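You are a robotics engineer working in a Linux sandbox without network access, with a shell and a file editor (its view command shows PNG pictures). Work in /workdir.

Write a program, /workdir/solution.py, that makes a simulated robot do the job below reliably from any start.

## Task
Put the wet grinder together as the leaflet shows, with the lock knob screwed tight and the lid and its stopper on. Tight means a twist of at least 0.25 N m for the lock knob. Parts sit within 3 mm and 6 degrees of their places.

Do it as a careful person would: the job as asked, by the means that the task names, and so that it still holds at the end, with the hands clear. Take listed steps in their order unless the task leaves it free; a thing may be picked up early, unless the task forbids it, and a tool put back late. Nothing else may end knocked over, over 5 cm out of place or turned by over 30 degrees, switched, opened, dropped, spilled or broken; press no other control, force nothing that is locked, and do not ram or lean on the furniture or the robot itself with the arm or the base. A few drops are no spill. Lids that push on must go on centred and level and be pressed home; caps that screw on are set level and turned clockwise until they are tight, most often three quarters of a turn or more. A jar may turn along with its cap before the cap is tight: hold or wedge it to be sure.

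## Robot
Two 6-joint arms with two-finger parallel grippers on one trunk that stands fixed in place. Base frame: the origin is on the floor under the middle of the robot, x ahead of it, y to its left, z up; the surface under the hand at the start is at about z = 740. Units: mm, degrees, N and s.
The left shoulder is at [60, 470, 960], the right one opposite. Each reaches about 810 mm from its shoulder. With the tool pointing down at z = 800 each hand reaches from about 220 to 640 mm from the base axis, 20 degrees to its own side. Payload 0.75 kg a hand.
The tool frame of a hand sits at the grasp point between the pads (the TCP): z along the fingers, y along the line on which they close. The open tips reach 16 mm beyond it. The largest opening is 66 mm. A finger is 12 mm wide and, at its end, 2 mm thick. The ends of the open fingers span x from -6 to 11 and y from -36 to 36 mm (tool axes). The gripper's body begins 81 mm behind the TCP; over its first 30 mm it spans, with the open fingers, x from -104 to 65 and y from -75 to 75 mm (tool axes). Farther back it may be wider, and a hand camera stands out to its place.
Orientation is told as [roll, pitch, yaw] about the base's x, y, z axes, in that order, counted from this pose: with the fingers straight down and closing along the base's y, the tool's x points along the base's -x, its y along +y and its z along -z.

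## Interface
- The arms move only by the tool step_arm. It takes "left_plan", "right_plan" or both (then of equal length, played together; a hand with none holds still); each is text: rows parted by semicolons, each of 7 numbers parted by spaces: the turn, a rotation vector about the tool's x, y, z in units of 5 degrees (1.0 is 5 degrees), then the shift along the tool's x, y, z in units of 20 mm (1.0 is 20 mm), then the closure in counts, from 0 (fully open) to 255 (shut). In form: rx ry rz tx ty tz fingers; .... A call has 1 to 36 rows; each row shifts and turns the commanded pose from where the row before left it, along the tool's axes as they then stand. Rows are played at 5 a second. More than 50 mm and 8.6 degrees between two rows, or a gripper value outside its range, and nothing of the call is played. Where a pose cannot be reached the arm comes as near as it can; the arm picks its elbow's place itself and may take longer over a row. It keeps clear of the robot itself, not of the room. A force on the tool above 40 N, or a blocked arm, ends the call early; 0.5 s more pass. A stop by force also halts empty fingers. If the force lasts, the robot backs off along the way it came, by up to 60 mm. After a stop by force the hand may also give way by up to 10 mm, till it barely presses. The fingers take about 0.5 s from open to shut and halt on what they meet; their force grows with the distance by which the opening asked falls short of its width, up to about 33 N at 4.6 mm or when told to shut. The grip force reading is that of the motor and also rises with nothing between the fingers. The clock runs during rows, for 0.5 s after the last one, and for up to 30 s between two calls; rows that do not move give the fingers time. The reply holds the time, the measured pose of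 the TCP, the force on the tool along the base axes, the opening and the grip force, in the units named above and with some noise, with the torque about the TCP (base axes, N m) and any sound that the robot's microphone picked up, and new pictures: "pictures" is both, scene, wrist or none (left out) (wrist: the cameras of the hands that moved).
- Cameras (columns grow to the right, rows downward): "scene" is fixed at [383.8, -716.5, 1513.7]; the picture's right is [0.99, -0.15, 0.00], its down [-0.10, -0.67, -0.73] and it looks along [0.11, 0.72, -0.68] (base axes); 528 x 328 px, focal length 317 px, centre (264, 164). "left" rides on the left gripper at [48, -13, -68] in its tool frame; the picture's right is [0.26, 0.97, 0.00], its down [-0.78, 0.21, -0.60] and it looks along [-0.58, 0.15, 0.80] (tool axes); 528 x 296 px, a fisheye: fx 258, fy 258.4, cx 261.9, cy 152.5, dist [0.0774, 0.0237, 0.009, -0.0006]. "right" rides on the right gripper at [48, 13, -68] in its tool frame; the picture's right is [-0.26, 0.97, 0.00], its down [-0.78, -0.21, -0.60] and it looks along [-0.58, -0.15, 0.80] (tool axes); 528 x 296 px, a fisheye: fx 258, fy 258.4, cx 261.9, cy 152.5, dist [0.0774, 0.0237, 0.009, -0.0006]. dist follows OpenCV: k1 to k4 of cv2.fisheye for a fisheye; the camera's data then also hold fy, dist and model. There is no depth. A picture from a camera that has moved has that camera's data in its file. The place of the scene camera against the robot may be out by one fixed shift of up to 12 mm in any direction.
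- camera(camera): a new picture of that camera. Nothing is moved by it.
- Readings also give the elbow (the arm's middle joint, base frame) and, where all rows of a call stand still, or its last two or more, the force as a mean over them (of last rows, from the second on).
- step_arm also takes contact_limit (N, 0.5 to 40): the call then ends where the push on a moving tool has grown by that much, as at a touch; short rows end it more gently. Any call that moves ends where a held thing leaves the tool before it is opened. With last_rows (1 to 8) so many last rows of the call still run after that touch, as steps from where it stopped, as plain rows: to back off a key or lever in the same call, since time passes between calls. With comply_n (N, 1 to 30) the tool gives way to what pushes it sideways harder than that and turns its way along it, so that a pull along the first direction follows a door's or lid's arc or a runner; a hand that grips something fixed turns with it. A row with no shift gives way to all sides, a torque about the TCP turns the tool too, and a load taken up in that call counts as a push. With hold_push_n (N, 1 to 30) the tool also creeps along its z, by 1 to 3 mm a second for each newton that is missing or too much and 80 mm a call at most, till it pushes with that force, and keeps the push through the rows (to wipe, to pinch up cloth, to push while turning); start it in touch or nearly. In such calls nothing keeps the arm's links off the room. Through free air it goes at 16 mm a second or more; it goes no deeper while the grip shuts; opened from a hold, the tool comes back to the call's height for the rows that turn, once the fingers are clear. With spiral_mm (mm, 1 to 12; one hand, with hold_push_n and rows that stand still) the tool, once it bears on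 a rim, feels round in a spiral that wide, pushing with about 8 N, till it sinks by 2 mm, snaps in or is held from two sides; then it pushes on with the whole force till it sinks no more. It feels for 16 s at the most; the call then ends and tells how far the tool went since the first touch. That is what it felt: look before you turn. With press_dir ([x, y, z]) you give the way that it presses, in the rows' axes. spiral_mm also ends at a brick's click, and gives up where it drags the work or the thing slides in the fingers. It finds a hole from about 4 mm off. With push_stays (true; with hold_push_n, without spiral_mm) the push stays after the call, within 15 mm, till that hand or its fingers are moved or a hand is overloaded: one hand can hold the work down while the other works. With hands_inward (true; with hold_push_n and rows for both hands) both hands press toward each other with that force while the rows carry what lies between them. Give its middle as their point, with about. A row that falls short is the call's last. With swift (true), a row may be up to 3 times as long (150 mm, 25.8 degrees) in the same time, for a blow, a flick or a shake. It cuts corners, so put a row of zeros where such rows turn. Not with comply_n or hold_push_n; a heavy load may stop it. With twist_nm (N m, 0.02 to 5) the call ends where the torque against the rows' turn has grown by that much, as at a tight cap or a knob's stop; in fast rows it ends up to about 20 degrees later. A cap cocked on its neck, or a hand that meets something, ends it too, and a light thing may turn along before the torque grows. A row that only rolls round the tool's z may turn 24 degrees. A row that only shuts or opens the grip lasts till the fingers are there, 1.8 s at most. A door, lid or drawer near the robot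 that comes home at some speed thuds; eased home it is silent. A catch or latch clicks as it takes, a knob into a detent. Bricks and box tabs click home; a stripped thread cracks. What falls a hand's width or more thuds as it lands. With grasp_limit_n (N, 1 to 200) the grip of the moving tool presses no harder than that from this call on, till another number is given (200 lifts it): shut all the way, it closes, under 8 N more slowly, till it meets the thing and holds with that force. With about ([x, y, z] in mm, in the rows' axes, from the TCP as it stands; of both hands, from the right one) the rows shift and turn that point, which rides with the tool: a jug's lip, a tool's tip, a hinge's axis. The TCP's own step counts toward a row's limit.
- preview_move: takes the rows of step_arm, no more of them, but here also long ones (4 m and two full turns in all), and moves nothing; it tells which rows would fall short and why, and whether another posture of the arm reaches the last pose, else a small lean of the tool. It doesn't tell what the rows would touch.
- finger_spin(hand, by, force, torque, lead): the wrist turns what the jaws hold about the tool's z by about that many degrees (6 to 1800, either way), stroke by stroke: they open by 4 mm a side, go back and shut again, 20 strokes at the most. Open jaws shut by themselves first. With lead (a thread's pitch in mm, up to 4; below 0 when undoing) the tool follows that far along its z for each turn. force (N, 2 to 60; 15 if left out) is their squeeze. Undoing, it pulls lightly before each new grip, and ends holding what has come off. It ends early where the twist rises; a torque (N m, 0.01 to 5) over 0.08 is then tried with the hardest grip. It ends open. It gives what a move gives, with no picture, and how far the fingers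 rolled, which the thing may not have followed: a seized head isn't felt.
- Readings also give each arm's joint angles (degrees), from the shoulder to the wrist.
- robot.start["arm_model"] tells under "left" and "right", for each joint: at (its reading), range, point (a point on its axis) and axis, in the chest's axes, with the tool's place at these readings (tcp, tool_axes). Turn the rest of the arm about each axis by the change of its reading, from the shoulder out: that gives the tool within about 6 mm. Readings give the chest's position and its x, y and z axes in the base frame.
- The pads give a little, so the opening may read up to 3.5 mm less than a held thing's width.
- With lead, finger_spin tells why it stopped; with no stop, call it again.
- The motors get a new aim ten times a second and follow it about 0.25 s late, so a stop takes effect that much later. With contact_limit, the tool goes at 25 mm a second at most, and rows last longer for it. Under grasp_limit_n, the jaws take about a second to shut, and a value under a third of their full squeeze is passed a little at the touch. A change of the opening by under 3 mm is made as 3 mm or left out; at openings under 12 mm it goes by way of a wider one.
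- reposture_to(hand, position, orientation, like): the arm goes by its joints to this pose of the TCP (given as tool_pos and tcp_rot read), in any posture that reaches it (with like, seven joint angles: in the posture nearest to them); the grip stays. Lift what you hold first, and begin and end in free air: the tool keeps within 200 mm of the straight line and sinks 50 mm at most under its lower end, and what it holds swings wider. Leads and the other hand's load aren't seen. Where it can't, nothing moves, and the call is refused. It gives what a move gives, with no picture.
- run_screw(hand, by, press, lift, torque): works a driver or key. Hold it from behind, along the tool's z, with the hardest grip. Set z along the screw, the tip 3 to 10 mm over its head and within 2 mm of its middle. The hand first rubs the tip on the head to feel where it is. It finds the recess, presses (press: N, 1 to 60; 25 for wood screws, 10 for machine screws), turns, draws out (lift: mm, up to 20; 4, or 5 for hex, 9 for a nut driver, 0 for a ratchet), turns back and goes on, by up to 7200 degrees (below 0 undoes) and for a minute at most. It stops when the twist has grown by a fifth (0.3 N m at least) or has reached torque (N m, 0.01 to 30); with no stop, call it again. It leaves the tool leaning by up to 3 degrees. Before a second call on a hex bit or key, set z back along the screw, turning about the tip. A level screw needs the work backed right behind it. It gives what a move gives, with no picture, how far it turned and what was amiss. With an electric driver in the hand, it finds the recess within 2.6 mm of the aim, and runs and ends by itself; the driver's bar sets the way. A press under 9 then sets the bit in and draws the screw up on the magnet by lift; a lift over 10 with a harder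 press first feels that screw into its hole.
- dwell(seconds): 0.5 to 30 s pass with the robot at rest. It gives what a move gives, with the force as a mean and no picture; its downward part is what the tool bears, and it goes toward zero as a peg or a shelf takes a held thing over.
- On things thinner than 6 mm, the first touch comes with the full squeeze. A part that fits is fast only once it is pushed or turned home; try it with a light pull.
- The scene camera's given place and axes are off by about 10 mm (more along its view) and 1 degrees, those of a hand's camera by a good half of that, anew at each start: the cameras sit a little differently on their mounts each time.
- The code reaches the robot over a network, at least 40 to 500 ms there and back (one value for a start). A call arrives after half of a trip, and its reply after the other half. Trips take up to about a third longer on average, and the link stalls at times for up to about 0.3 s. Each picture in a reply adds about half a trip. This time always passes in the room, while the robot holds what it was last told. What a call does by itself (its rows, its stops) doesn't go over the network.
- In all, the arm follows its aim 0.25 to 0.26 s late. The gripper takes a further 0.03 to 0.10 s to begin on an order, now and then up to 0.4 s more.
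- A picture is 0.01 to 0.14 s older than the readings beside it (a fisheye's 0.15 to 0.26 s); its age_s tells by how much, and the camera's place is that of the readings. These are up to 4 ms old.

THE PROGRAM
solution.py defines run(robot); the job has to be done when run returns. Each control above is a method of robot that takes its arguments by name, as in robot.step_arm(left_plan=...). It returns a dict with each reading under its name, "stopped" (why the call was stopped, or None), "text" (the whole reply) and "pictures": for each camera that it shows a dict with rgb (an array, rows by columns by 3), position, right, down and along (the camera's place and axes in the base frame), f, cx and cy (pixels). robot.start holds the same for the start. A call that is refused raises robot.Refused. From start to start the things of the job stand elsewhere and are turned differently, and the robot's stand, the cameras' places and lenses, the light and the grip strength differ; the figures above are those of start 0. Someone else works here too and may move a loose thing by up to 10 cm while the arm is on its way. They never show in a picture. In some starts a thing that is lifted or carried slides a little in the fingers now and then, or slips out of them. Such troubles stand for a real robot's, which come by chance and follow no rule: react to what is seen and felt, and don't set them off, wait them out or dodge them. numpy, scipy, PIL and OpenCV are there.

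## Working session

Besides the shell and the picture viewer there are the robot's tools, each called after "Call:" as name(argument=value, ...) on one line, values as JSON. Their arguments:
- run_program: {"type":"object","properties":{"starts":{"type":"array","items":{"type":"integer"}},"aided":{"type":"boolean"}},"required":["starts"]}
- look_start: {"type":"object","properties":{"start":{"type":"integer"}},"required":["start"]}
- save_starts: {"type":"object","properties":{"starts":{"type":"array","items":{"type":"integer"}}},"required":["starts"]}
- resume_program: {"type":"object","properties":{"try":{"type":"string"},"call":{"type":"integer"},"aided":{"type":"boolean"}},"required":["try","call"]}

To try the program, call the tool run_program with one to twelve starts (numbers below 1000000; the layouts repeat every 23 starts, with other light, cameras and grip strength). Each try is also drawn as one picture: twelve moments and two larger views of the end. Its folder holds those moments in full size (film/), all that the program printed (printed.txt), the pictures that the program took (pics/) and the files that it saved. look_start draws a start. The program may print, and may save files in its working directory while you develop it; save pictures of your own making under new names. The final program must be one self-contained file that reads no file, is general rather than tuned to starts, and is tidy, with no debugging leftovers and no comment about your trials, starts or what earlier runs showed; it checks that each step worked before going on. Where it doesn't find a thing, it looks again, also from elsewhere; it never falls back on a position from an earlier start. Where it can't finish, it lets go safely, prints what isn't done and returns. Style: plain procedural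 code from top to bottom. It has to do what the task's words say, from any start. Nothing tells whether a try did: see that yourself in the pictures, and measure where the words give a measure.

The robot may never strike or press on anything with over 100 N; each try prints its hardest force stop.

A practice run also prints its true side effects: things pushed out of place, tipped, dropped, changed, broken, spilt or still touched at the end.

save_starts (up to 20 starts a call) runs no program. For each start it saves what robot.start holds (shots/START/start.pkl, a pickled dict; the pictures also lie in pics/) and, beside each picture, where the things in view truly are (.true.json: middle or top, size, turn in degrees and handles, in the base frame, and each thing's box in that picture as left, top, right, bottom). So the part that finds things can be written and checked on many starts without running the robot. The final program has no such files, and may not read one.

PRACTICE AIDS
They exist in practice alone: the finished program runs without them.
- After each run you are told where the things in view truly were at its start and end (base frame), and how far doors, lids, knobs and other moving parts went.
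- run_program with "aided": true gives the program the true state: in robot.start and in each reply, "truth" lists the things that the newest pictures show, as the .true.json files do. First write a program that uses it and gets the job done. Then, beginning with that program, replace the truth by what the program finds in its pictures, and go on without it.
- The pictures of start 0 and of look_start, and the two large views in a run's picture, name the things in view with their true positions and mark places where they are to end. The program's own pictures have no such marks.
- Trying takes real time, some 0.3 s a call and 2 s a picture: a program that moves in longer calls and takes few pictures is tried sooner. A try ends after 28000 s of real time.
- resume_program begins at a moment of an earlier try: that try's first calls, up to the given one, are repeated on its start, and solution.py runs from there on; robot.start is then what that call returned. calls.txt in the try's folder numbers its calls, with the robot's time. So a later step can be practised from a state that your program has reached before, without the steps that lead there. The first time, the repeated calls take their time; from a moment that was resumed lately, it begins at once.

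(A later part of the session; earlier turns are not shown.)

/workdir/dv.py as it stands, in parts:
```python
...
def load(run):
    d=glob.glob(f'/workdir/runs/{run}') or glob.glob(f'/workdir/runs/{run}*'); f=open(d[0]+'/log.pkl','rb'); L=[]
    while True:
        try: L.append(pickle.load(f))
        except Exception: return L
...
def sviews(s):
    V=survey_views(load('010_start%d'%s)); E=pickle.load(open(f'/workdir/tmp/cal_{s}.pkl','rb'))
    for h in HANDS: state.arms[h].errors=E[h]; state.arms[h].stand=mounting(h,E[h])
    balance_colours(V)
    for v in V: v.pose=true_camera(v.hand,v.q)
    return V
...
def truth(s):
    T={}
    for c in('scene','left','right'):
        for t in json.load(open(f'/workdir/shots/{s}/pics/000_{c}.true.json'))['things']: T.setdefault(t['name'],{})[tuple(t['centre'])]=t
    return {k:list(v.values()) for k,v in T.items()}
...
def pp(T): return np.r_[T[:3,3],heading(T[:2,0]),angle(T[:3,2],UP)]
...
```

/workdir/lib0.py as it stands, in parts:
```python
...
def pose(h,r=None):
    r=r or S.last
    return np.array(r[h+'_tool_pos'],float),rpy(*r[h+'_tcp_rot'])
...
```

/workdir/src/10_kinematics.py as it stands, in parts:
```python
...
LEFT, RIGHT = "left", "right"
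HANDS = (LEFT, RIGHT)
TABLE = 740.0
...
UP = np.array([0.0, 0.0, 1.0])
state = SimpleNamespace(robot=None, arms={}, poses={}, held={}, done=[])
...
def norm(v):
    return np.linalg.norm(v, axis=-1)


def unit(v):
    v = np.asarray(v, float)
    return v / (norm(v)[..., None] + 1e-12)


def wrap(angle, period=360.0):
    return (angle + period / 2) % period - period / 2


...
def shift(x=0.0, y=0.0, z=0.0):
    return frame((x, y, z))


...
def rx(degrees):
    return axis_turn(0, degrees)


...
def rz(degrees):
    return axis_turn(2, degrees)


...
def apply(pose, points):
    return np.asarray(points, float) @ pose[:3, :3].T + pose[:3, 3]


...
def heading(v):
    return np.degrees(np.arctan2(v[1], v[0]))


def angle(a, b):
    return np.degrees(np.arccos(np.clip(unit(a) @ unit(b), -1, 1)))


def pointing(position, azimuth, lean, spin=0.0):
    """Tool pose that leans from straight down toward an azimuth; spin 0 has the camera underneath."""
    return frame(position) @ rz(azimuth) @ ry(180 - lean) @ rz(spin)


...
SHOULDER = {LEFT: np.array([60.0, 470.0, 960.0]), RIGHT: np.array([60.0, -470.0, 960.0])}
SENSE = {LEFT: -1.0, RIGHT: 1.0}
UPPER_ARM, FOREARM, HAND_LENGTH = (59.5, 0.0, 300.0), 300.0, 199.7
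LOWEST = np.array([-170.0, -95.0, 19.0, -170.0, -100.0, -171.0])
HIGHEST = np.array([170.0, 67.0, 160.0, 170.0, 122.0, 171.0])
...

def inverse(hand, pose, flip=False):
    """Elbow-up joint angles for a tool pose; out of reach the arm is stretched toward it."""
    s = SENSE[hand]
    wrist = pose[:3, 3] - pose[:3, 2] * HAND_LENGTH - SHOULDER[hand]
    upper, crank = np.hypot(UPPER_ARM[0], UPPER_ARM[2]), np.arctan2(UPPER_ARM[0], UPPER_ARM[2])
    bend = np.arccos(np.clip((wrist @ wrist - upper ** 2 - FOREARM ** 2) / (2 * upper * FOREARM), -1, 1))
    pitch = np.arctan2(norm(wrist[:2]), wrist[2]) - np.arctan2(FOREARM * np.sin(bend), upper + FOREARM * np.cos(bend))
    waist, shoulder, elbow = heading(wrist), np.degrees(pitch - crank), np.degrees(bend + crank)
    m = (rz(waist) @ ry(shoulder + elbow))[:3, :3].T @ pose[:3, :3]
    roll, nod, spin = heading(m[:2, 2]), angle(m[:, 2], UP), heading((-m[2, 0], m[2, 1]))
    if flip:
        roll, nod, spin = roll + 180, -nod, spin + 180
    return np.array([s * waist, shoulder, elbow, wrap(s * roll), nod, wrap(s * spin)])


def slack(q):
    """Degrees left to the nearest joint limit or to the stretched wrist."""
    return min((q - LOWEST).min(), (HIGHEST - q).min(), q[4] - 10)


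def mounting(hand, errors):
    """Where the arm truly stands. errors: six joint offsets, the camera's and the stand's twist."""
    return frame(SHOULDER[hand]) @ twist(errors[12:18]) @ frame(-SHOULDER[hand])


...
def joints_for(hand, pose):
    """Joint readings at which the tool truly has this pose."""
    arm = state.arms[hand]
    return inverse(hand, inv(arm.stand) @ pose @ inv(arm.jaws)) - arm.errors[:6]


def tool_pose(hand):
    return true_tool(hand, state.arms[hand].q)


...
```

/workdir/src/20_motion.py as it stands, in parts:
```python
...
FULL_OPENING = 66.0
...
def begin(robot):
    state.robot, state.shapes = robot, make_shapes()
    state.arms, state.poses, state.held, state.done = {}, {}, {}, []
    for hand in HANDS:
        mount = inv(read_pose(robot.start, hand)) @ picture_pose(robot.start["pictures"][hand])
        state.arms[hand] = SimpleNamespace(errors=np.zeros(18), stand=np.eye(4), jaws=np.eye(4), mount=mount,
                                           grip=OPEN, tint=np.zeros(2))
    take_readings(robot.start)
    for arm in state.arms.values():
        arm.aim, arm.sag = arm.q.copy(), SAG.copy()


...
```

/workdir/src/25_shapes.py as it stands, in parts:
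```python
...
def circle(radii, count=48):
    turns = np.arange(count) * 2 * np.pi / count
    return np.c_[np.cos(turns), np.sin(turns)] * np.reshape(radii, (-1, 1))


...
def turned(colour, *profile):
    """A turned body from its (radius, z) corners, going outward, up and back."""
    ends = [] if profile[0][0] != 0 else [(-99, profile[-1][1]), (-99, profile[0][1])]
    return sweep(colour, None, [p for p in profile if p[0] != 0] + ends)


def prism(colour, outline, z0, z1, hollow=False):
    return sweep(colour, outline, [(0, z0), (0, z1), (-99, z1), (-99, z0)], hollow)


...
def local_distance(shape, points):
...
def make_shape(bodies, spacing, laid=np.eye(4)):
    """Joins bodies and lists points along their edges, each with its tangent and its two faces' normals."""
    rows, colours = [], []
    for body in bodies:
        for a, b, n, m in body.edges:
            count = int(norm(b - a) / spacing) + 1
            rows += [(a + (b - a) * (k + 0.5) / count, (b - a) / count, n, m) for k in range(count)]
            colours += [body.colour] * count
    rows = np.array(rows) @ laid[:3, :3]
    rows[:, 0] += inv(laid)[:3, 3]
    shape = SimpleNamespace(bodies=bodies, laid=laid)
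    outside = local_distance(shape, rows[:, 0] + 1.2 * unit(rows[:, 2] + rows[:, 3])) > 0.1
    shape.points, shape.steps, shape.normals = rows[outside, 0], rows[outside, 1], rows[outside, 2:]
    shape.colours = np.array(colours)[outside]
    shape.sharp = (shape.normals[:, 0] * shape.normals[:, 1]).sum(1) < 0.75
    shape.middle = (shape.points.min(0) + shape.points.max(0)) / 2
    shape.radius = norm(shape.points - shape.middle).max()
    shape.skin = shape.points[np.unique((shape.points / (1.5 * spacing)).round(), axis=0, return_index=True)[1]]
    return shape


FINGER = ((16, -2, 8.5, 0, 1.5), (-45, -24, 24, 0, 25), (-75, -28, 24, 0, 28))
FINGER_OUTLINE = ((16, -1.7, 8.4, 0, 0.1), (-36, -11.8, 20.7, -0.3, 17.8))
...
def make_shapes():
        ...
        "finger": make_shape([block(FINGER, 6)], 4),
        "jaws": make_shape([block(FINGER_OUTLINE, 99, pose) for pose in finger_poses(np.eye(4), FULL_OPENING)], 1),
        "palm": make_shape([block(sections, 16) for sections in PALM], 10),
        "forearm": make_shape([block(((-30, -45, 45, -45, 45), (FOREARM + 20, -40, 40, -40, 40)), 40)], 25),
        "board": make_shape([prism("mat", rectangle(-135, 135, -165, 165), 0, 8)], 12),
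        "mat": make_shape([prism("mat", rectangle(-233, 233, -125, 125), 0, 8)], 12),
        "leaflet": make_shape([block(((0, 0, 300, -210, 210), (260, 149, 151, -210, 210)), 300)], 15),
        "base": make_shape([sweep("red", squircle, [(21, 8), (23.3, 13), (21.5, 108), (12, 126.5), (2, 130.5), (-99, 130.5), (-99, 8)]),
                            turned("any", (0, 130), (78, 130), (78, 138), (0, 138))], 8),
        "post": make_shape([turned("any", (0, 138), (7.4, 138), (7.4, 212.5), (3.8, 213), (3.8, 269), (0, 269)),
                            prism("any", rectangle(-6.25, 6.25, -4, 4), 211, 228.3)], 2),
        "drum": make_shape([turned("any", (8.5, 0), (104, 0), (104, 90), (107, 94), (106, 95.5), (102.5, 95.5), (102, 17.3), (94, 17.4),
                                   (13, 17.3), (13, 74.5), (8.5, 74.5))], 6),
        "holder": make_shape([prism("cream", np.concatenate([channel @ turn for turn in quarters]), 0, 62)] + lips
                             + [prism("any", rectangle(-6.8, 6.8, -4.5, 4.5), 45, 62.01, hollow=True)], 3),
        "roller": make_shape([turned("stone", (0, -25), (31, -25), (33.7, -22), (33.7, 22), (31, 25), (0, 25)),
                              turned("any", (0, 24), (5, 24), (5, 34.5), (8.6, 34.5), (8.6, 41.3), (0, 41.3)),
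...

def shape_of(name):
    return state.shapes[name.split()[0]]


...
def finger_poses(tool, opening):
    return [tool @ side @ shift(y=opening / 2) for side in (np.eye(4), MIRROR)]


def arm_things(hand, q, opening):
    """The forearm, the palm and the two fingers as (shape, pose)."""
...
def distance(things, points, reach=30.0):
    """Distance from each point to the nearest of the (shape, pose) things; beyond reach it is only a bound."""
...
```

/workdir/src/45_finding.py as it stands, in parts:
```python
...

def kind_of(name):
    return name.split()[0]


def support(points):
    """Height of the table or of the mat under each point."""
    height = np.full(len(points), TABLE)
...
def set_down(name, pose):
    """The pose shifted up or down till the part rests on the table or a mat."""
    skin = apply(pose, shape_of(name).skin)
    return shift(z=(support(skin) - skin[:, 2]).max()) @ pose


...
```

View /workdir/tmp/a.png

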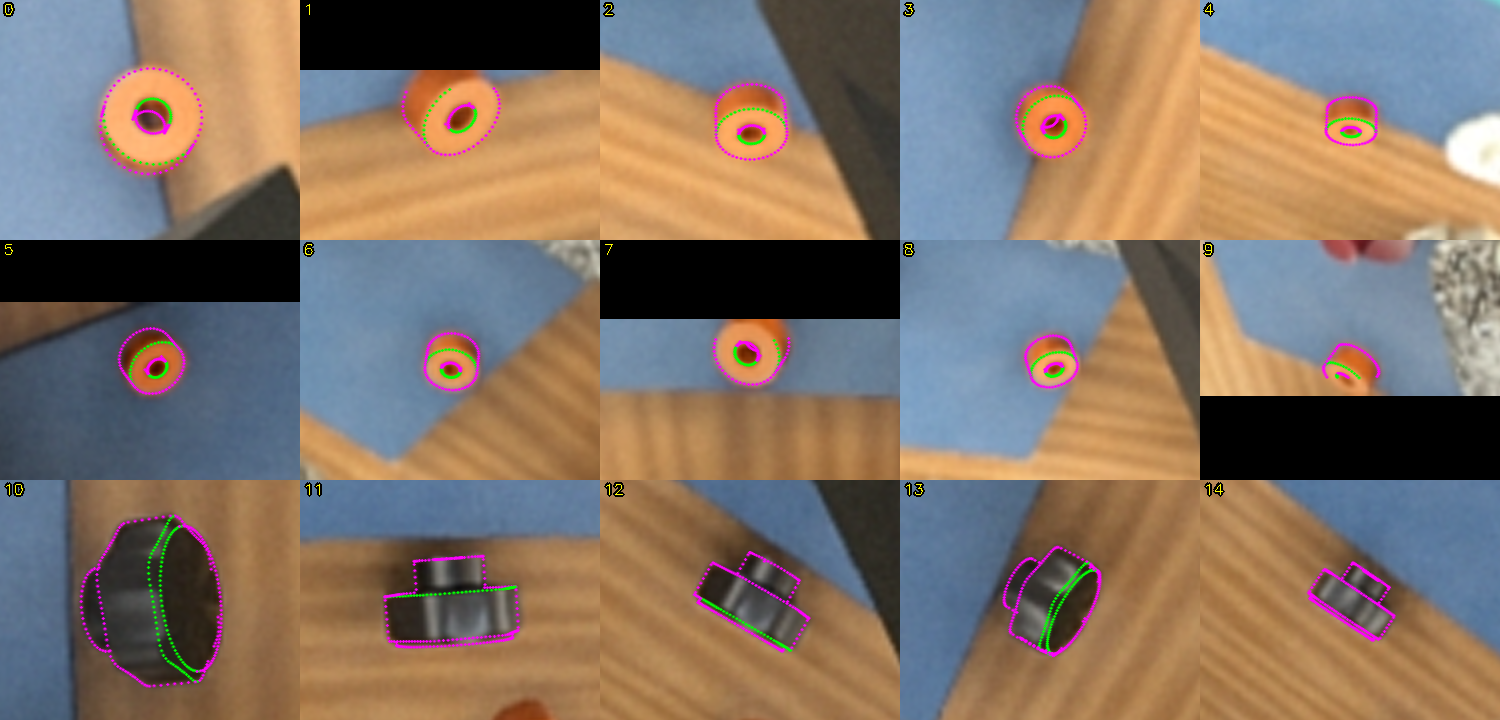

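```bash
cd /workdir; python3 - <<'E'
p='/workdir/src/10_kinematics.py'; s=open(p).read()
a=s.index('def inverse('); b=s.index('def mounting')
s=s[:a]+'''def inverse(hand, pose, flip=False):
    """Elbow-up joint angles for a tool pose or an array of them; out of reach the arm is stretched toward it."""
    s = SENSE[hand]
    x, y, z = np.moveaxis(pose[..., :3, 3] - pose[..., :3, 2] * HAND_LENGTH - SHOULDER[hand], -1, 0)
    upper, crank = np.hypot(UPPER_ARM[0], UPPER_ARM[2]), np.arctan2(UPPER_ARM[0], UPPER_ARM[2])
    bend = np.arccos(np.clip((x * x + y * y + z * z - upper ** 2 - FOREARM ** 2) / (2 * upper * FOREARM), -1, 1))
    pitch = np.arctan2(np.hypot(x, y), z) - np.arctan2(FOREARM * np.sin(bend), upper + FOREARM * np.cos(bend))
    waist = np.arctan2(y, x)
    cos_w, sin_w, cos_p, sin_p = (f(a)[..., None] for a in (waist, pitch + bend) for f in (np.cos, np.sin))
    ahead = cos_w * pose[..., 0, :3] + sin_w * pose[..., 1, :3]
    mx, my = cos_p * ahead - sin_p * pose[..., 2, :3], cos_w * pose[..., 1, :3] - sin_w * pose[..., 0, :3]
    mz = sin_p * ahead + cos_p * pose[..., 2, :3]
    side = -1 if flip else 1
    roll, spin = np.arctan2(side * my[..., 2], side * mx[..., 2]), np.arctan2(side * mz[..., 1], -side * mz[..., 0])
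    return np.degrees(np.stack([s * waist, pitch - crank, bend + crank, s * roll, side * np.arccos(mz[..., 2].clip(-1, 1)), s * spin], -1))


def slack(q):
    """Degrees left to the nearest joint limit or to the stretched wrist."""
    return np.minimum(np.minimum(q - LOWEST, HIGHEST - q).min(-1), q[..., 4] - 10)


'''+s[b:]
open(p,'w').write(s)
p='/workdir/src/25_shapes.py'; s=open(p).read()
s=s.replace('''    shape.skin = shape.points[np.unique((shape.points / (1.5 * spacing)).round(), axis=0, return_index=True)[1]]''','''    farthest_first = shape.points[np.argsort(-norm(shape.points - shape.middle))]
    shape.skin = farthest_first[np.unique((farthest_first / (1.8 * spacing)).round(), axis=0, return_index=True)[1]]''')
s=s.replace('''def shape_of(name):
    return state.shapes[name.split()[0]]''','''def kind_of(name):
    return name.split()[0]


def shape_of(name):
    return state.shapes[kind_of(name)]''')
open(p,'w').write(s)
p='/workdir/src/45_finding.py'; s=open(p).read()
s=s.replace('''def kind_of(name):
    return name.split()[0]


''','')
open(p,'w').write(s)
E
cat > src/50_planning.py <<'E'
# ---------------------------------------------------------------- planning

ALL_ROUND = range(0, 360, 30)
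GRIPS = {  # point pinched, directions of lean, width, lowest height for the fingertips, angles of lean, cost
    "post": [((0, 0, 156), ALL_ROUND, 15, 146, (30, 40, 50), 0)],
    "drum": [((0, 0, 58), ALL_ROUND, 26, 30, range(-10, 31, 10), 0)],
    "lid": [((0, 0, 80), ALL_ROUND, 48.4, 72.5, range(-10, 41, 10), 0)],
    "stopper": [((0, 0, 23), ALL_ROUND, 18, 16.5, range(-30, 46, 15), 0)],
    "plate": [((0, 0, 11.5), ALL_ROUND, 28, 6.7, range(-30, 46, 15), 0)],
    "ring": [((0, 0, 7), ALL_ROUND, 23.8, 1.7, range(-45, 46, 15), 0)],
    "knob": [((0, 0, 16), range(0, 360, 60), 35.2, 8, range(-45, 46, 15), 0),
             ((0, 0, 16), range(30, 360, 60), 39.3, 8, range(-45, 46, 15), 2)],
    "holder": [(apply(rz(turn), (25, 0, 51)), (turn, turn + 180), 28.4, 30, range(-30, 31, 10), 0) for turn in range(0, 360, 90)],
    "roller": [((0, 0, 23), (90, 270), 50, 14, range(-40, 41, 10), 0)],
    "wiper": [((u, 0, z), (0, 180), 5, 0, range(-90, 91, 15), cost) for u, z, cost in ((30, 62, 0), (42, 62, 0.5), (65, 60, 1), (66, 42, 1))],
}
ROUND = ("drum", "lid", "stopper", "plate", "ring")


def other(hand):
    return RIGHT if hand == LEFT else LEFT


def obstacles(hand, without=()):
    """What the arm must keep clear of: the things on the table, the other arm and what that holds."""
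    things = [(shape_of(name), pose) for name, pose in state.poses.items() if name not in without]
    things += arm_things(other(hand), state.arms[other(hand)].q, state.arms[other(hand)].opening)
    if other(hand) in state.held and state.held[other(hand)][0] not in without:
        name, grasp = state.held[other(hand)]
        things.append((shape_of(name), tool_pose(other(hand)) @ grasp))
    return things


def gap(moving, things, reach=30.0):
    """The least distance between the moving (shape, pose) bodies and the things or the table."""
    points = np.concatenate([apply(pose, shape.skin) for shape, pose in moving])
    low, high = points.min(0), points.max(0)
    middles = [apply(pose, shape.middle) for shape, pose in things]
    near = [thing for thing, middle in zip(things, middles) if norm(middle - middle.clip(low, high)) < thing[0].radius + reach]
    return min(distance(near, points, reach).min(), low[2] - TABLE)


def hand_things(tool, opening):
    return [(state.shapes["palm"], tool)] + [(state.shapes["finger"], pose) for pose in finger_poses(tool, opening)]


def grips_of(name):
    """The ways to hold a part: the tool's pose in the part's frame, the width, and a cost."""
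    kind = kind_of(name)
    if kind not in state.grips:
        state.grips[kind] = []
        for point, azimuths, width, lowest, leans, cost in GRIPS[kind]:
            for azimuth in azimuths:
                for lean in leans:
                    beyond = (point[2] - lowest - 5.2 * abs(np.sin(np.radians(lean)))) / max(np.cos(np.radians(lean)), 0.1)
                    tool = pointing(point, azimuth, lean) @ shift(-3.2, 0, min(beyond, 10) - 16)
                    skin = np.concatenate([apply(pose, shape.skin) for shape, pose in hand_things(tool, width + 6)])
                    if local_distance(shape_of(name), skin).min() > 0.5:
                        tilt_cost = (lean / (90 if kind in ("wiper", "post") else 30)) ** 2
                        state.grips[kind].append(SimpleNamespace(tool=tool, width=width, cost=cost + tilt_cost))
    return state.grips[kind]


def strain(hand, tools):
    """How awkward each tool pose is for the arm; infinite where it cannot be reached."""
    q = joints_for(hand, tools)
    cost = (np.maximum(0, 50 - q[..., 2]) / 18) ** 2 + (q[..., 3] / 60) ** 2 + ((q[..., 4] - 70) / 70) ** 2 + (q[..., 5] / 140) ** 4
    return np.where(slack(q) > 4, cost, np.inf)


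def raised(poses, height):
    return poses + (shift(z=height) - np.eye(4))


def grip_costs(hand, name, poses, rise):
    """Cost of each grip at each pose of a part, if the arm can also raise it from there."""
    grips = grips_of(name)
    tools = np.array(poses)[:, None] @ np.array([grip.tool for grip in grips])
    low, high = strain(hand, tools), strain(hand, raised(tools, rise))
    return np.where(np.abs(joints_for(hand, tools) - joints_for(hand, raised(tools, rise))).max(-1) < 60,
                    (low + high) / 2 + [grip.cost for grip in grips], np.inf)


def crowding(hand, tool, width, things, rise):
    """Cost for coming close to things on the way down to a tool pose, and the opening to come with."""
    for spare, cost in ((24, 0), (14, 0.7), (8, 2)):
        opening = min(width + spare, FULL_OPENING)
        bodies = [arm_things(hand, joints_for(hand, raised(tool, z)), opening) for z in (0, 0.4 * rise, rise)]
        body = min(gap(arm[:2], things, 20) for arm in bodies)
        if body < 6:
            break
        tips = gap(bodies[0][2:], things, 6)
        higher = min(gap([(shape, raised(pose, z)) for shape, pose in bodies[0][2:]], things, 6) for z in (5, 0.4 * rise, rise))
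        if tips > 0.5 and higher > 2.5:
            return cost + ((20 - body) / 8) ** 2 + ((6 - higher) / 2.5) ** 2, opening
    return np.inf, FULL_OPENING


def twins_of(name, pose):
    """Poses in which a part is the same as in this one."""
    kind = kind_of(name)
    turns = ALL_ROUND if kind in ROUND else {"knob": range(0, 360, 60), "holder": (0, 180)}.get(kind, (0,))
    return [pose @ rx(turn) for turn in (-12, 0, 12)] if kind == "roller" else [pose @ rz(turn) for turn in turns]


def plan_carry(hand, name, start, goals, rise, tries=60):
    """The best grip for taking a part from start to one of the goals, with its cost, or None."""
    things, grips = obstacles(hand, [name])[:len(state.poses) - (name in state.poses)], grips_of(name)
    costs = grip_costs(hand, name, [start], HOVER) + grip_costs(hand, name, goals, rise)
    best, known = None, {}
    for k, g in zip(*np.unravel_index(np.argsort(costs, None), costs.shape)):
        if not costs[k, g] < (best.cost if best else np.inf) or tries <= 0:
            break
        if g not in known:
            known[g], tries = crowding(hand, start @ grips[g].tool, grips[g].width, things, HOVER), tries - 1
        if costs[k, g] + known[g][0] < (best.cost if best else np.inf):
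            at_goal, tries = crowding(hand, goals[k] @ grips[g].tool, grips[g].width, things, rise), tries - 1
            cost = costs[k, g] + known[g][0] + at_goal[0]
            if cost < (best.cost if best else np.inf):
                best = SimpleNamespace(cost=cost, grip=grips[g], goal=goals[k], opening=known[g][1], release=at_goal[1])
    return best


HOVER = 50.0


def free_spots(name):
    """Level, free places on the table between the arms, the handiest first."""
    shape, things = shape_of(name), [(shape_of(n), pose) for n, pose in state.poses.items() if n not in (name, "board", "mat")]
    foot = {"roller": 38, "holder": 40, "plate": 36, "stopper": 26}.get(kind_of(name), 19)
    spots = []
    for x in np.arange(state.table_edge + foot + 12, 520, 12):
        for y in np.arange(-200, 200, 12):
            heights = support(np.c_[circle(foot, 16) + (x, y), np.zeros(16)])
            room = distance(things, np.array([[x, y, heights[0] + z] for z in (10, 40, 70)]), 150).min() - shape.radius
            far = [norm((x, y) - SHOULDER[hand][:2]) for hand in HANDS]
            if np.ptp(heights) == 0 and room > 10 and max(far) < 690:
                spots.append(((np.maximum(0, np.array(far) - 520) ** 2).sum() / 60 ** 2 + (max(0, 70 - room) / 30) ** 2, x, y))
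    chosen = []
    for _, x, y in sorted(spots):
        if all(np.hypot(x - u, y - v) > 22 for u, v in chosen):
            chosen.append((x, y))
    return chosen


def plan_relay(name, goals, rise):
    """A place where the right hand can put a part down and the left hand can take it on to a goal."""
    turns = {"roller": range(0, 360, 20), "holder": range(0, 180, 15), "knob": (0, 20, 40)}.get(kind_of(name), (0,))
    start = state.poses[name]
    onward, fetch = grip_costs(LEFT, name, goals, rise).min(0), grip_costs(RIGHT, name, [start], HOVER)
    places = [set_down(name, shift(x, y) @ rz(turn)) for x, y in free_spots(name)[:14] for turn in turns]
    bounds = [(onward + grip_costs(LEFT, name, [place], HOVER)).min() + (fetch + grip_costs(RIGHT, name, twins_of(name, place), HOVER)).min()
              for place in places]
    best, tried = None, 0
    for k in np.argsort(bounds):
        if not bounds[k] < (best.total - 1 if best else np.inf) or (best and tried > 12):
            break
        tried += 1
        second = plan_carry(LEFT, name, places[k], goals, rise, 14)
        first = second and plan_carry(RIGHT, name, start, twins_of(name, places[k]), HOVER, 30)
        if first and first.cost + second.cost < (best.total if best else np.inf):
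            best, first.total = first, first.cost + second.cost
            best.second = second
    return best


E
cat >> src/50_planning.py <<'E'
# Where each part belongs on the base, and how far above that it is clear of what it goes onto.
SEATS = {
    "drum": ([shift(z=138)], 131), "holder": ([shift(z=167)], 102),
    "roller": ([rz(turn) @ shift(-60, 0, 189) for turn in (0, 180)], 49),
    "wiper": ([rz(turn) @ shift(18.1, 0, 156) for turn in (90, 270)], 51),
    "plate": ([shift(z=229)], 40), "ring": ([shift(z=245)], 24), "knob": ([shift(z=257)], 12),
    "lid": ([shift(z=230)], 52), "stopper": ([shift(z=307)], 11),
}
E
python3 - <<'E'
p='/workdir/src/20_motion.py'; s=open(p).read()
s=s.replace("state.arms, state.poses, state.held, state.done = {}, {}, {}, []","state.arms, state.poses, state.held, state.grips, state.done = {}, {}, {}, {}, []")
open(p,'w').write(s)
E
cat > /tmp/a.py <<'E'
exec(open('/workdir/dv.py').read())
def desc(h,T): 
    return '%s lean %.0f q %s'%(T[:3,3].round(),angle(T[:3,2],-UP),joints_for(h,T).round().astype(int))
for s in map(int,sys.argv[1:]):
    V=sviews(s); state.poses,state.table_edge=pickle.load(open(f'tmp/poses_{s}.pkl','rb')); P=state.poses
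    B=P['base']; d=SHOULDER[LEFT][:2]-B[:2,3]; 
    if abs(wrap(heading(B[:2,0])+90,180))>45: B=B@rz(90)
    P['base']=B; th=[(shape_of(n),T) for n,T in P.items() if n not in('base','post')]
    foot=SimpleNamespace(skin=np.r_[shape_of('base').skin,shape_of('base').skin[shape_of('base').skin[:,2]<14]*[1,1,.3]]+[0,0,.0])
    for k in np.arange(0,max(1,norm(d)-490),5):
        if distance(th,apply(shift(*(unit(d)*k))@B,foot.skin)).min()<8: break
    B=shift(*(unit(d)*k))@B; P['base']=P['post']=B
    print('START',s,'d',norm(d).round(),'drag',k,B[:2,3],heading(B[:2,0]))
    for n in ('drum','holder','roller 1','roller 2','plate','ring','knob','lid','stopper'):
        t0=time.time(); seats,rise=SEATS[kind_of(n)]; seat=B@seats[n.endswith('2')]
        if kind_of(n)=='roller': goals=twins_of(n,raised(seat,26)); rise-=26
        else: goals=twins_of(n,seat)
        if n in('drum','lid'): p=plan_carry(LEFT,n,P[n],goals,rise+15); q=p
        else: p=plan_relay(n,goals,rise+15); q=p and p.second
        if not p: print('  ',n,'NONE')
        elif len(sys.argv)<4: print('  ',n,'%.1fs'%(time.time()-t0),'cost %.1f %.1f'%(p.cost,q.cost),pp(p.goal).round(),p.opening,p.release,q.opening,q.release,desc(LEFT,q.goal@q.grip.tool))
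        else: print('  ',n[:3],'%.1f/%.1f'%(p.cost,q.cost),end='')
        P[n]=seat
    print()
E
time python3 /tmp/a.py 0 6
```

```text
START 0 d 582.0 drag 90.0 [432.97 148.69] 104.35780844900226
   drum 0.1s cost 0.8 0.8 [431. 150. 875. -76.   1.] 50 50 50 50 [431. 149. 939.] lean 11 q [41 21 85  1 61 -4]Traceback (most recent call last):
  File "/tmp/a.py", line 19, in <module>
    else: p=plan_relay(n,goals,rise+15); q=p and p.second
            ~~~~~~~~~~^^^^^^^^^^^^^^^^^
  File "/workdir/tmp/_all.py", line 1206, in plan_relay
    onward, fetch = grip_costs(LEFT, name, goals, rise).min(0), grip_costs(RIGHT, name, [start], HOVER)
                    ~~~~~~~~~~^^^^^^^^^^^^^^^^^^^^^^^^^
  File "/workdir/tmp/_all.py", line 1134, in grip_costs
    tools = np.array(poses)[:, None] @ np.array([grip.tool for grip in grips])
            ~~~~~~~~~~~~~~~~~~~~~~~~~^~~~~~~~~~~~~~~~~~~~~~~~~~~~~~~~~~~~~~~~~
ValueError: matmul: Input operand 1 has a mismatch in its core dimension 0, with gufunc signature (n?,k),(k,m?)->(n?,m?) (size 0 is different from 4)

real	0m1.073s
user	0m1.050s
sys	0m0.109s
```

```bash
cd /workdir; python3 - <<'E'
p='/workdir/src/25_shapes.py'; s=open(p).read()
s=s.replace('''                            turned("any", (0, 130)''','''                            prism("clear", 1.14 * squircle, 0, 9), turned("any", (0, 130)''')
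s=s.replace("(-45, -24, 24, 0, 25), (-75, -28, 24, 0, 28)","(-45, -19, 24, 0, 24), (-75, -28, 24, 0, 28)")
open(p,'w').write(s)
p='/workdir/src/50_planning.py'; s=open(p).read()
s=s.replace("(25, 0, 51)","(27, 0, 56)")
open(p,'w').write(s)
E
export OMP_NUM_THREADS=1; python3 /tmp/t_find.py 0 1 2 3 4 5 | cut -c1-70 & python3 /tmp/t_find.py 6 8 14 15 21 23 | cut -c1-70; wait; cp /tmp/a.py /tmp/t_plan.py; time python3 /tmp/t_plan.py 0 1
```

```text
0 25s 232.0 boa 0.23 |mat 0.11 |lea 0.52 |bas 0.51 |dru 0.66 |lid 0.41
1 25s 240.0 boa 0.41 |mat 0.16 |lea 0.57 |bas 0.54 |dru 0.63 |lid 0.42
2 25s 184.0 boa 0.30 |mat 0.28 |lea 0.50 |bas 0.53 |dru 0.65 |lid 0.43
3 22s 236.0 boa 0.35 |mat 0.26 |lea 0.52 |bas 0.56 |dru 0.59 |lid 0.43
4 22s 236.0 boa 0.36 |mat 0.24 |lea 0.55 |bas 0.53 |dru 0.64 |lid 0.46
5 26s 236.0 boa 0.32 |mat 0.22 |lea 0.47 |bas 0.52 |dru 0.65 |lid 0.38
6 26s 188.0 boa 0.37 |mat 0.16 |lea 0.52 |bas 0.50 |dru 0.65 |lid 0.38
8 23s 240.0 boa 0.27 |mat 0.14 |lea 0.51 |bas 0.54 |dru 0.63 |lid 0.44
14 24s 236.0 boa 0.26 |mat 0.13 |lea 0.55 |bas 0.53 |dru 0.60 |lid 0.3
15 29s 244.0 boa 0.37 679/-1/1!|mat 0.22 |lea 0.52 |bas 0.54 |dru 0.61
21 23s 152.0 boa 0.41 |mat 0.23 |lea 0.59 |bas 0.51 |dru 0.68 |lid 0.5
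23 26s 236.0 boa 0.36 |mat 0.23 |lea 0.61 |bas 0.51 |dru 0.65 |lid 0.4
START 0 d 580.0 drag 85.0 [433.94 146.13] 104.48470292226791
   drum 0.1s cost 0.8 0.8 [434. 146. 878. -76.   0.] 50 50 50 50 [435. 145. 942.] lean 10 q [41 23 82  1 63 -4]
   holder 0.4s cost 2.8 0.4 [308. -20. 740.  75.   0.] 52.4 52.4 52.4 52.4 [411. 141. 969.] lean 0 q [44 26 72  0 81 59]
   roller 1 0.5s cost 0.2 0.7 [306. -20. 774.  80.  12.] 66.0 66.0 66.0 66.0 [451.  89. 986.] lean 10 q [48 37 49 -9 87 63]
   roller 2 0.5s cost 0.1 0.2 [282.  -8. 774. 180.  12.] 66.0 66.0 66.0 66.0 [428. 207. 983.] lean 12 q [32 25 71  9 91 47]
   plate 0.6s cost 0.5 0.1 [280. -32. 740. -90.   0.] 52 52 52 52 [436. 144. 992.] lean 0 q [41 29 62  0 87 -3]
   ring 0.7s cost 8.8 0.1 [263.   4. 740. -30.   0.] 47.8 47.8 47.8 47.8 [ 436.  144. 1003.] lean 0 q [41 29 60  0 89 -3]
   knob 0.6s cost 0.8 1.0 [287.  -8. 740.  80.   0.] 59.2 59.2 59.2 59.2 [ 430.  143. 1021.] lean 15 q [ 48  28  59 -15  92 -88]
   lid 0.0s cost 0.5 0.5 [434. 146. 970. -46.   0.] 66.0 66.0 66.0 66.0 [ 435.  146. 1060.] lean 10 q [41 21 62  1 85 -4]
   stopper 0.4s cost 0.7 0.7 [342. -68. 740.  90.   0.] 42 42 42 42 [ 434.  146. 1081.] lean 15 q [41 17 64  2 82 -4]

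START 1 d 593.0 drag 75.0 [459.18 140.17] 92.94654985281241
   drum 0.0s cost 0.9 0.9 [460. 140. 877.   3.   0.] 50 50 50 50 [462. 140. 941.] lean 10 q [41 28 73 -4 70 16]
   holder 0.4s cost 4.3 0.4 [ 292. -116.  740. -165.    0.] 52.4 52.4 52.4 52.4 [435. 139. 969.] lean 10 q [45 25 73 -9 76 51]
   roller 1 0.5s cost 0.2 1.1 [338. -32. 774.  80.  12.] 66.0 66.0 66.0 66.0 [458.  80. 985.] lean 22 q [ 51  32  60 -20  76  58]
   roller 2 0.5s cost 0.1 0.3 [290.   4. 774. 180.  12.] 66.0 66.0 66.0 66.0 [460. 201. 984.] lean 0 q [35 26 68 -2 87 39]
   plate 0.4s cost 2.8 0.7 [288.   4. 740.   0.   0.] 52 52 52 52 [460. 137. 991.] lean 0 q [ 40  35  51  -2  94 -45]
   ring NONE
   knob 0.4s cost 0.0 0.6 [319. -68. 740. 100.   0.] 59.2 59.2 59.2 59.2 [ 461.  140. 1022.] lean 15 q [41 23 67 -5 76 16]
   lid 0.0s cost 1.0 1.0 [460. 141. 969.   3.   0.] 66.0 66.0 66.0 66.0 [ 460.  141. 1059.] lean 20 q [42 19 67 -6 76 17]
   stopper 0.4s cost 0.1 0.7 [326. -80. 740.   0.   0.] 42 42 42 42 [ 461.  141. 1080.] lean 15 q [41 24 54 -5 88 15]

real	0m8.078s
user	0m8.029s
sys	0m0.040s
```

```bash
cd /workdir; export OMP_NUM_THREADS=1; python3 /tmp/t_plan.py 2 3 4 5 23 | tr '\n' ' ' | sed 's/START/\nS/g'; python3 /tmp/t_plan.py 6 8 14 15 21 | tr '\n' ' ' | sed 's/START/\nS/g'
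cat > /tmp/b.py <<'E'
exec(open('/workdir/dv.py').read())
s=1; V=sviews(s); state.poses,state.table_edge=pickle.load(open(f'tmp/poses_{s}.pkl','rb')); P=state.poses
n='ring'; print(pp(P[n]),pp(P['leaflet']))
c=grip_costs(RIGHT,n,[P[n]],HOVER)[0]; th=obstacles(RIGHT,[n])
for g in np.argsort(c)[:6]:
    G=grips_of(n)[g]; T=P[n]@G.tool; A=arm_things(RIGHT,joints_for(RIGHT,T),48); print(c[g],angle(T[:3,2],-UP),heading(T[:2,2]),joints_for(RIGHT,T),[gap([a],th) for a in A])
E
python3 /tmp/b.py
```

```text
S 2 d 552.0 drag 50.0 [415.65 116.24] 79.80188710960462    dru 0.9/0.9   hol 2.3/0.6   rol 0.3/0.5   rol 0.1/0.2   pla 3.0/0.2   rin 0.8/0.5   kno 1.0/0.8   lid 0.8/0.8   sto 0.2/0.6 
S 3 d 563.0 drag 55.0 [462.8  160.22] 90.37929170246215    dru 0.8/0.8   holder NONE    rol 0.2/0.5   rol 0.0/0.2   pla 2.8/1.0   rin 0.8/0.7   kno 0.7/0.7   lid 1.0/1.0   sto 0.3/0.7 
S 4 d 588.0 drag 50.0 [494.28 153.02] 92.53148892275884    dru 1.6/1.6   holder NONE    rol 0.1/1.0   rol 0.0/0.3   pla 0.8/0.7   rin 6.0/0.7   kno 0.7/0.7   lid 1.2/1.2   sto 0.1/1.1 
S 5 d 583.0 drag 90.0 [455.58 175.99] 96.86227588923988    dru 0.8/0.8   hol 3.0/0.8   rol 0.1/0.4   rol 0.0/0.2   pla 0.7/0.7   rin 2.9/0.2   kno 0.3/0.2   lid 1.4/1.4   sto 0.1/0.6 
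S 23 d 580.0 drag 90.0 [430.31 148.86] 104.44758370543164    dru 0.8/0.8   hol 2.9/0.2   rol 0.1/0.6   rol 0.2/0.2   pla 0.4/0.1   rin 8.8/0.1   kno 0.9/0.9   lid 0.5/0.5   sto 0.1/0.6 
S 6 d 556.0 drag 65.0 [423.42 139.91] 91.81078603765329    dru 0.9/0.9   hol 3.4/0.2   rol 0.3/0.4   rol 0.3/0.3   pla 0.1/0.1   rin 0.1/0.1   kno 0.9/0.2   lid 0.5/0.5   sto 0.1/0.6 
S 8 d 588.0 drag 85.0 [465.57 172.66] 86.7579303496971    dru 0.8/0.8   holder NONE    rol 0.1/0.4   rol 0.0/0.2   pla 0.7/0.3   rin 0.8/0.2   kno 6.3/0.8   lid 0.8/0.8   sto 0.2/0.7 
S 14 d 540.0 drag 45.0 [446.9  161.39] 88.45996275839629    dru 0.8/0.8   hol 0.3/0.3   rol 0.2/0.4   rol 0.1/0.6   pla 2.8/0.2   ring NONE    kno 2.8/0.6   lid 0.6/0.6   sto 0.3/0.7 
S 15 d 569.0 drag 75.0 [458.84 178.36] 109.4606946425318    dru 0.8/0.8   hol 1.2/0.3   rol 0.2/0.7   rol 0.0/0.2   plate NONE    ring NONE    knob NONE    lid 0.5/0.5   sto 0.1/0.6 
S 21 d 541.0 drag 30.0 [390.97  80.62] 89.75502085803106    dru 0.9/0.9   hol 0.4/0.6   rol 0.2/1.1   rol 0.2/0.2   pla 0.2/0.6   rin 0.1/0.3   kno 0.6/0.5   lid 1.1/1.1   sto 0.2/0.6 [ 756.15 -293.14  739.94    0.      0.01] [811.34  40.77 743.12  -0.36   0.12]
inf 44.987098271783275 -179.99784807773977 [ 11.35  82.98  11.25  10.82 131.21  16.17] [np.float64(30.0), np.float64(16.14963671080477), np.float64(1.0), np.float64(18.0)]
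inf 29.987098301450363 -179.99627227217618 [ 11.98  80.85  11.25   6.95 118.7   14.79] [np.float64(30.0), np.float64(30.0), np.float64(-5.5), np.float64(5.41015625)]
inf 14.98709838255225 -179.99196444058026 [ 12.79  79.43  11.25   3.52 105.47  14.46] [np.float64(30.0), np.float64(30.0), np.float64(-0.5), np.float64(-1.0)]
inf 0.013080394313365013 -9.466519880160714 [13.78 78.94 11.25  0.03 91.36 15.04] [np.float64(30.0), np.float64(30.0), np.float64(2.000482637096752), np.float64(2.002341197711303)]
inf 15.012901919751979 -0.008021722492505351 [14.94 79.41 11.25 -4.04 76.45 16.76] [np.float64(30.0), np.float64(30.0), np.float64(2.3094985647521753), np.float64(2.311357125366726)]
inf 30.012901838849427 -0.003724478555263223 [16.2  81.27 11.25 -9.58 60.45 20.34] [np.float64(30.0), np.float64(22.828125), np.float64(2.1645107089684643), np.float64(2.166369269583015)]
```

```bash
cd /workdir; cat > /tmp/b.py <<'E'
exec(open('/workdir/dv.py').read())
st=pickle.load(open('shots/0/start.pkl','rb')); m=st['arm_model']['right']; print({k:v for k,v in m.items() if k!='joints'}.keys()); 
for j in (m['joints'] if 'joints' in m else m.values()): print(j)
for s in range(23):
    T=truth(s); o=[]
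    for n in ('roller holder','pressure plate','buffer ring','lock knob','lid stopper'):
        if n in T:
            t=T[n][0]; d=norm(np.array(t['centre'][:2])-SHOULDER[RIGHT][:2])
            if d>660 or t['tilt']>2: o.append('%s (%d,%d) d%d yaw%d t%d'%(n[-6:],*t['centre'][:2],d,t['yaw'],t['tilt']))
        else: o.append(n+'?')
    t=T['grinder lid'][0]; print(s,'lid',int(norm(np.array(t['centre'][:2])-SHOULDER[LEFT][:2])),'; '.join(o))
E
python3 /tmp/b.py
```

```text
dict_keys(['at', 'range', 'point', 'axis', 'slides', 'tcp', 'tool_axes'])
[53.57, 23.97, 0.0, 65.75, 0.01, 91.49, 53.27]
[[-175.0, 175.0], [-104.0, 70.0], [0.0, 0.0], [2.0, 178.0], [-175.0, 175.0], [-105.0, 126.0], [-175.0, 175.0]]
[[60.0, -470.0, -48.1], [60.0, -470.0, 0.0], [60.0, -470.0, 0.0], [164.7, -328.1, 249.9], [283.5, -167.2, 250.9], [342.9, -86.8, 251.4], [341.5, -88.6, 146.6]]
[[0.0, 0.0, 1.0], [-0.8046, 0.5939, 0.0], [0.0, 0.0, 0.0], [-0.8046, 0.5939, 0.0], [0.5939, 0.8046, 0.0048], [-0.8046, 0.5939, 0.0001], [-0.0127, -0.0171, -0.9998]]
[False, False, False, False, False, False, False]
[340.4, -90.2, 51.7]
[[-0.9999, -0.0043, 0.012], [-0.0045, 0.9998, -0.017], [-0.0119, -0.0171, -0.9998]]
0 lid 585 holder (680,-166) d690 yaw92 t0; r ring (736,-302) d696 yaw-155 t0
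1 lid 579 holder (648,-122) d683 yaw15 t9;  plate (650,-247) d630 yaw-51 t8; r ring (753,-295) d714 yaw17 t0
2 lid 544 holder (596,-125) d637 yaw-3 t10
3 lid 588 holder (690,-132) d714 yaw-97 t0;  plate (682,-236) d664 yaw-90 t0
4 lid 586 holder (703,-151) d717 yaw-119 t0; r ring (578,-89) d643 yaw1 t32
5 lid 625 holder (667,-171) d676 yaw-39 t0
6 lid 575 holder (657,-142) d681 yaw-111 t0
7 lid 574 holder (644,-140) d670 yaw39 t10
8 lid 585 holder (721,-148) d735 yaw-106 t0; k knob (752,-406) d694 yaw-53 t0
9 lid 582 holder (708,-144) d725 yaw-91 t0
10 lid 619  plate (679,-182) d682 yaw-67 t0; r ring (742,-285) d706 yaw118 t0; k knob (728,-397) d671 yaw-47 t0
11 lid 593 r ring (646,-86) d700 yaw164 t0
12 lid 618 holder (643,-137) d671 yaw-117 t10;  plate (628,-243) d611 yaw-36 t15
13 lid 638 holder (632,-243) d615 yaw-173 t11;  plate (693,-135) d716 yaw101 t0
14 lid 571  plate (631,-246) d613 yaw-117 t10; r ring (755,-336) d707 yaw-51 t0
15 lid 586  plate (704,-139) d724 yaw-87 t0; r ring (722,-242) d700 yaw80 t0; k knob (641,-303) d604 yaw-20 t44
16 lid 583  plate (648,-232) d634 yaw-11 t9; r ring (731,-365) d679 yaw110 t0
17 lid 574 r ring (713,-233) d694 yaw38 t0
18 lid 586  plate (694,-161) d705 yaw-176 t0
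19 lid 586 holder (680,-144) d700 yaw70 t0; r ring (713,-270) d682 yaw163 t0
20 lid 583 holder (686,-145) d705 yaw-123 t0; r ring (703,-275) d671 yaw-48 t0
21 lid 551 
22 lid 579  plate (692,-186) d692 yaw-68 t0; r ring (640,-109) d683 yaw-29 t0; k knob (714,-366) d662 yaw-105 t0
```

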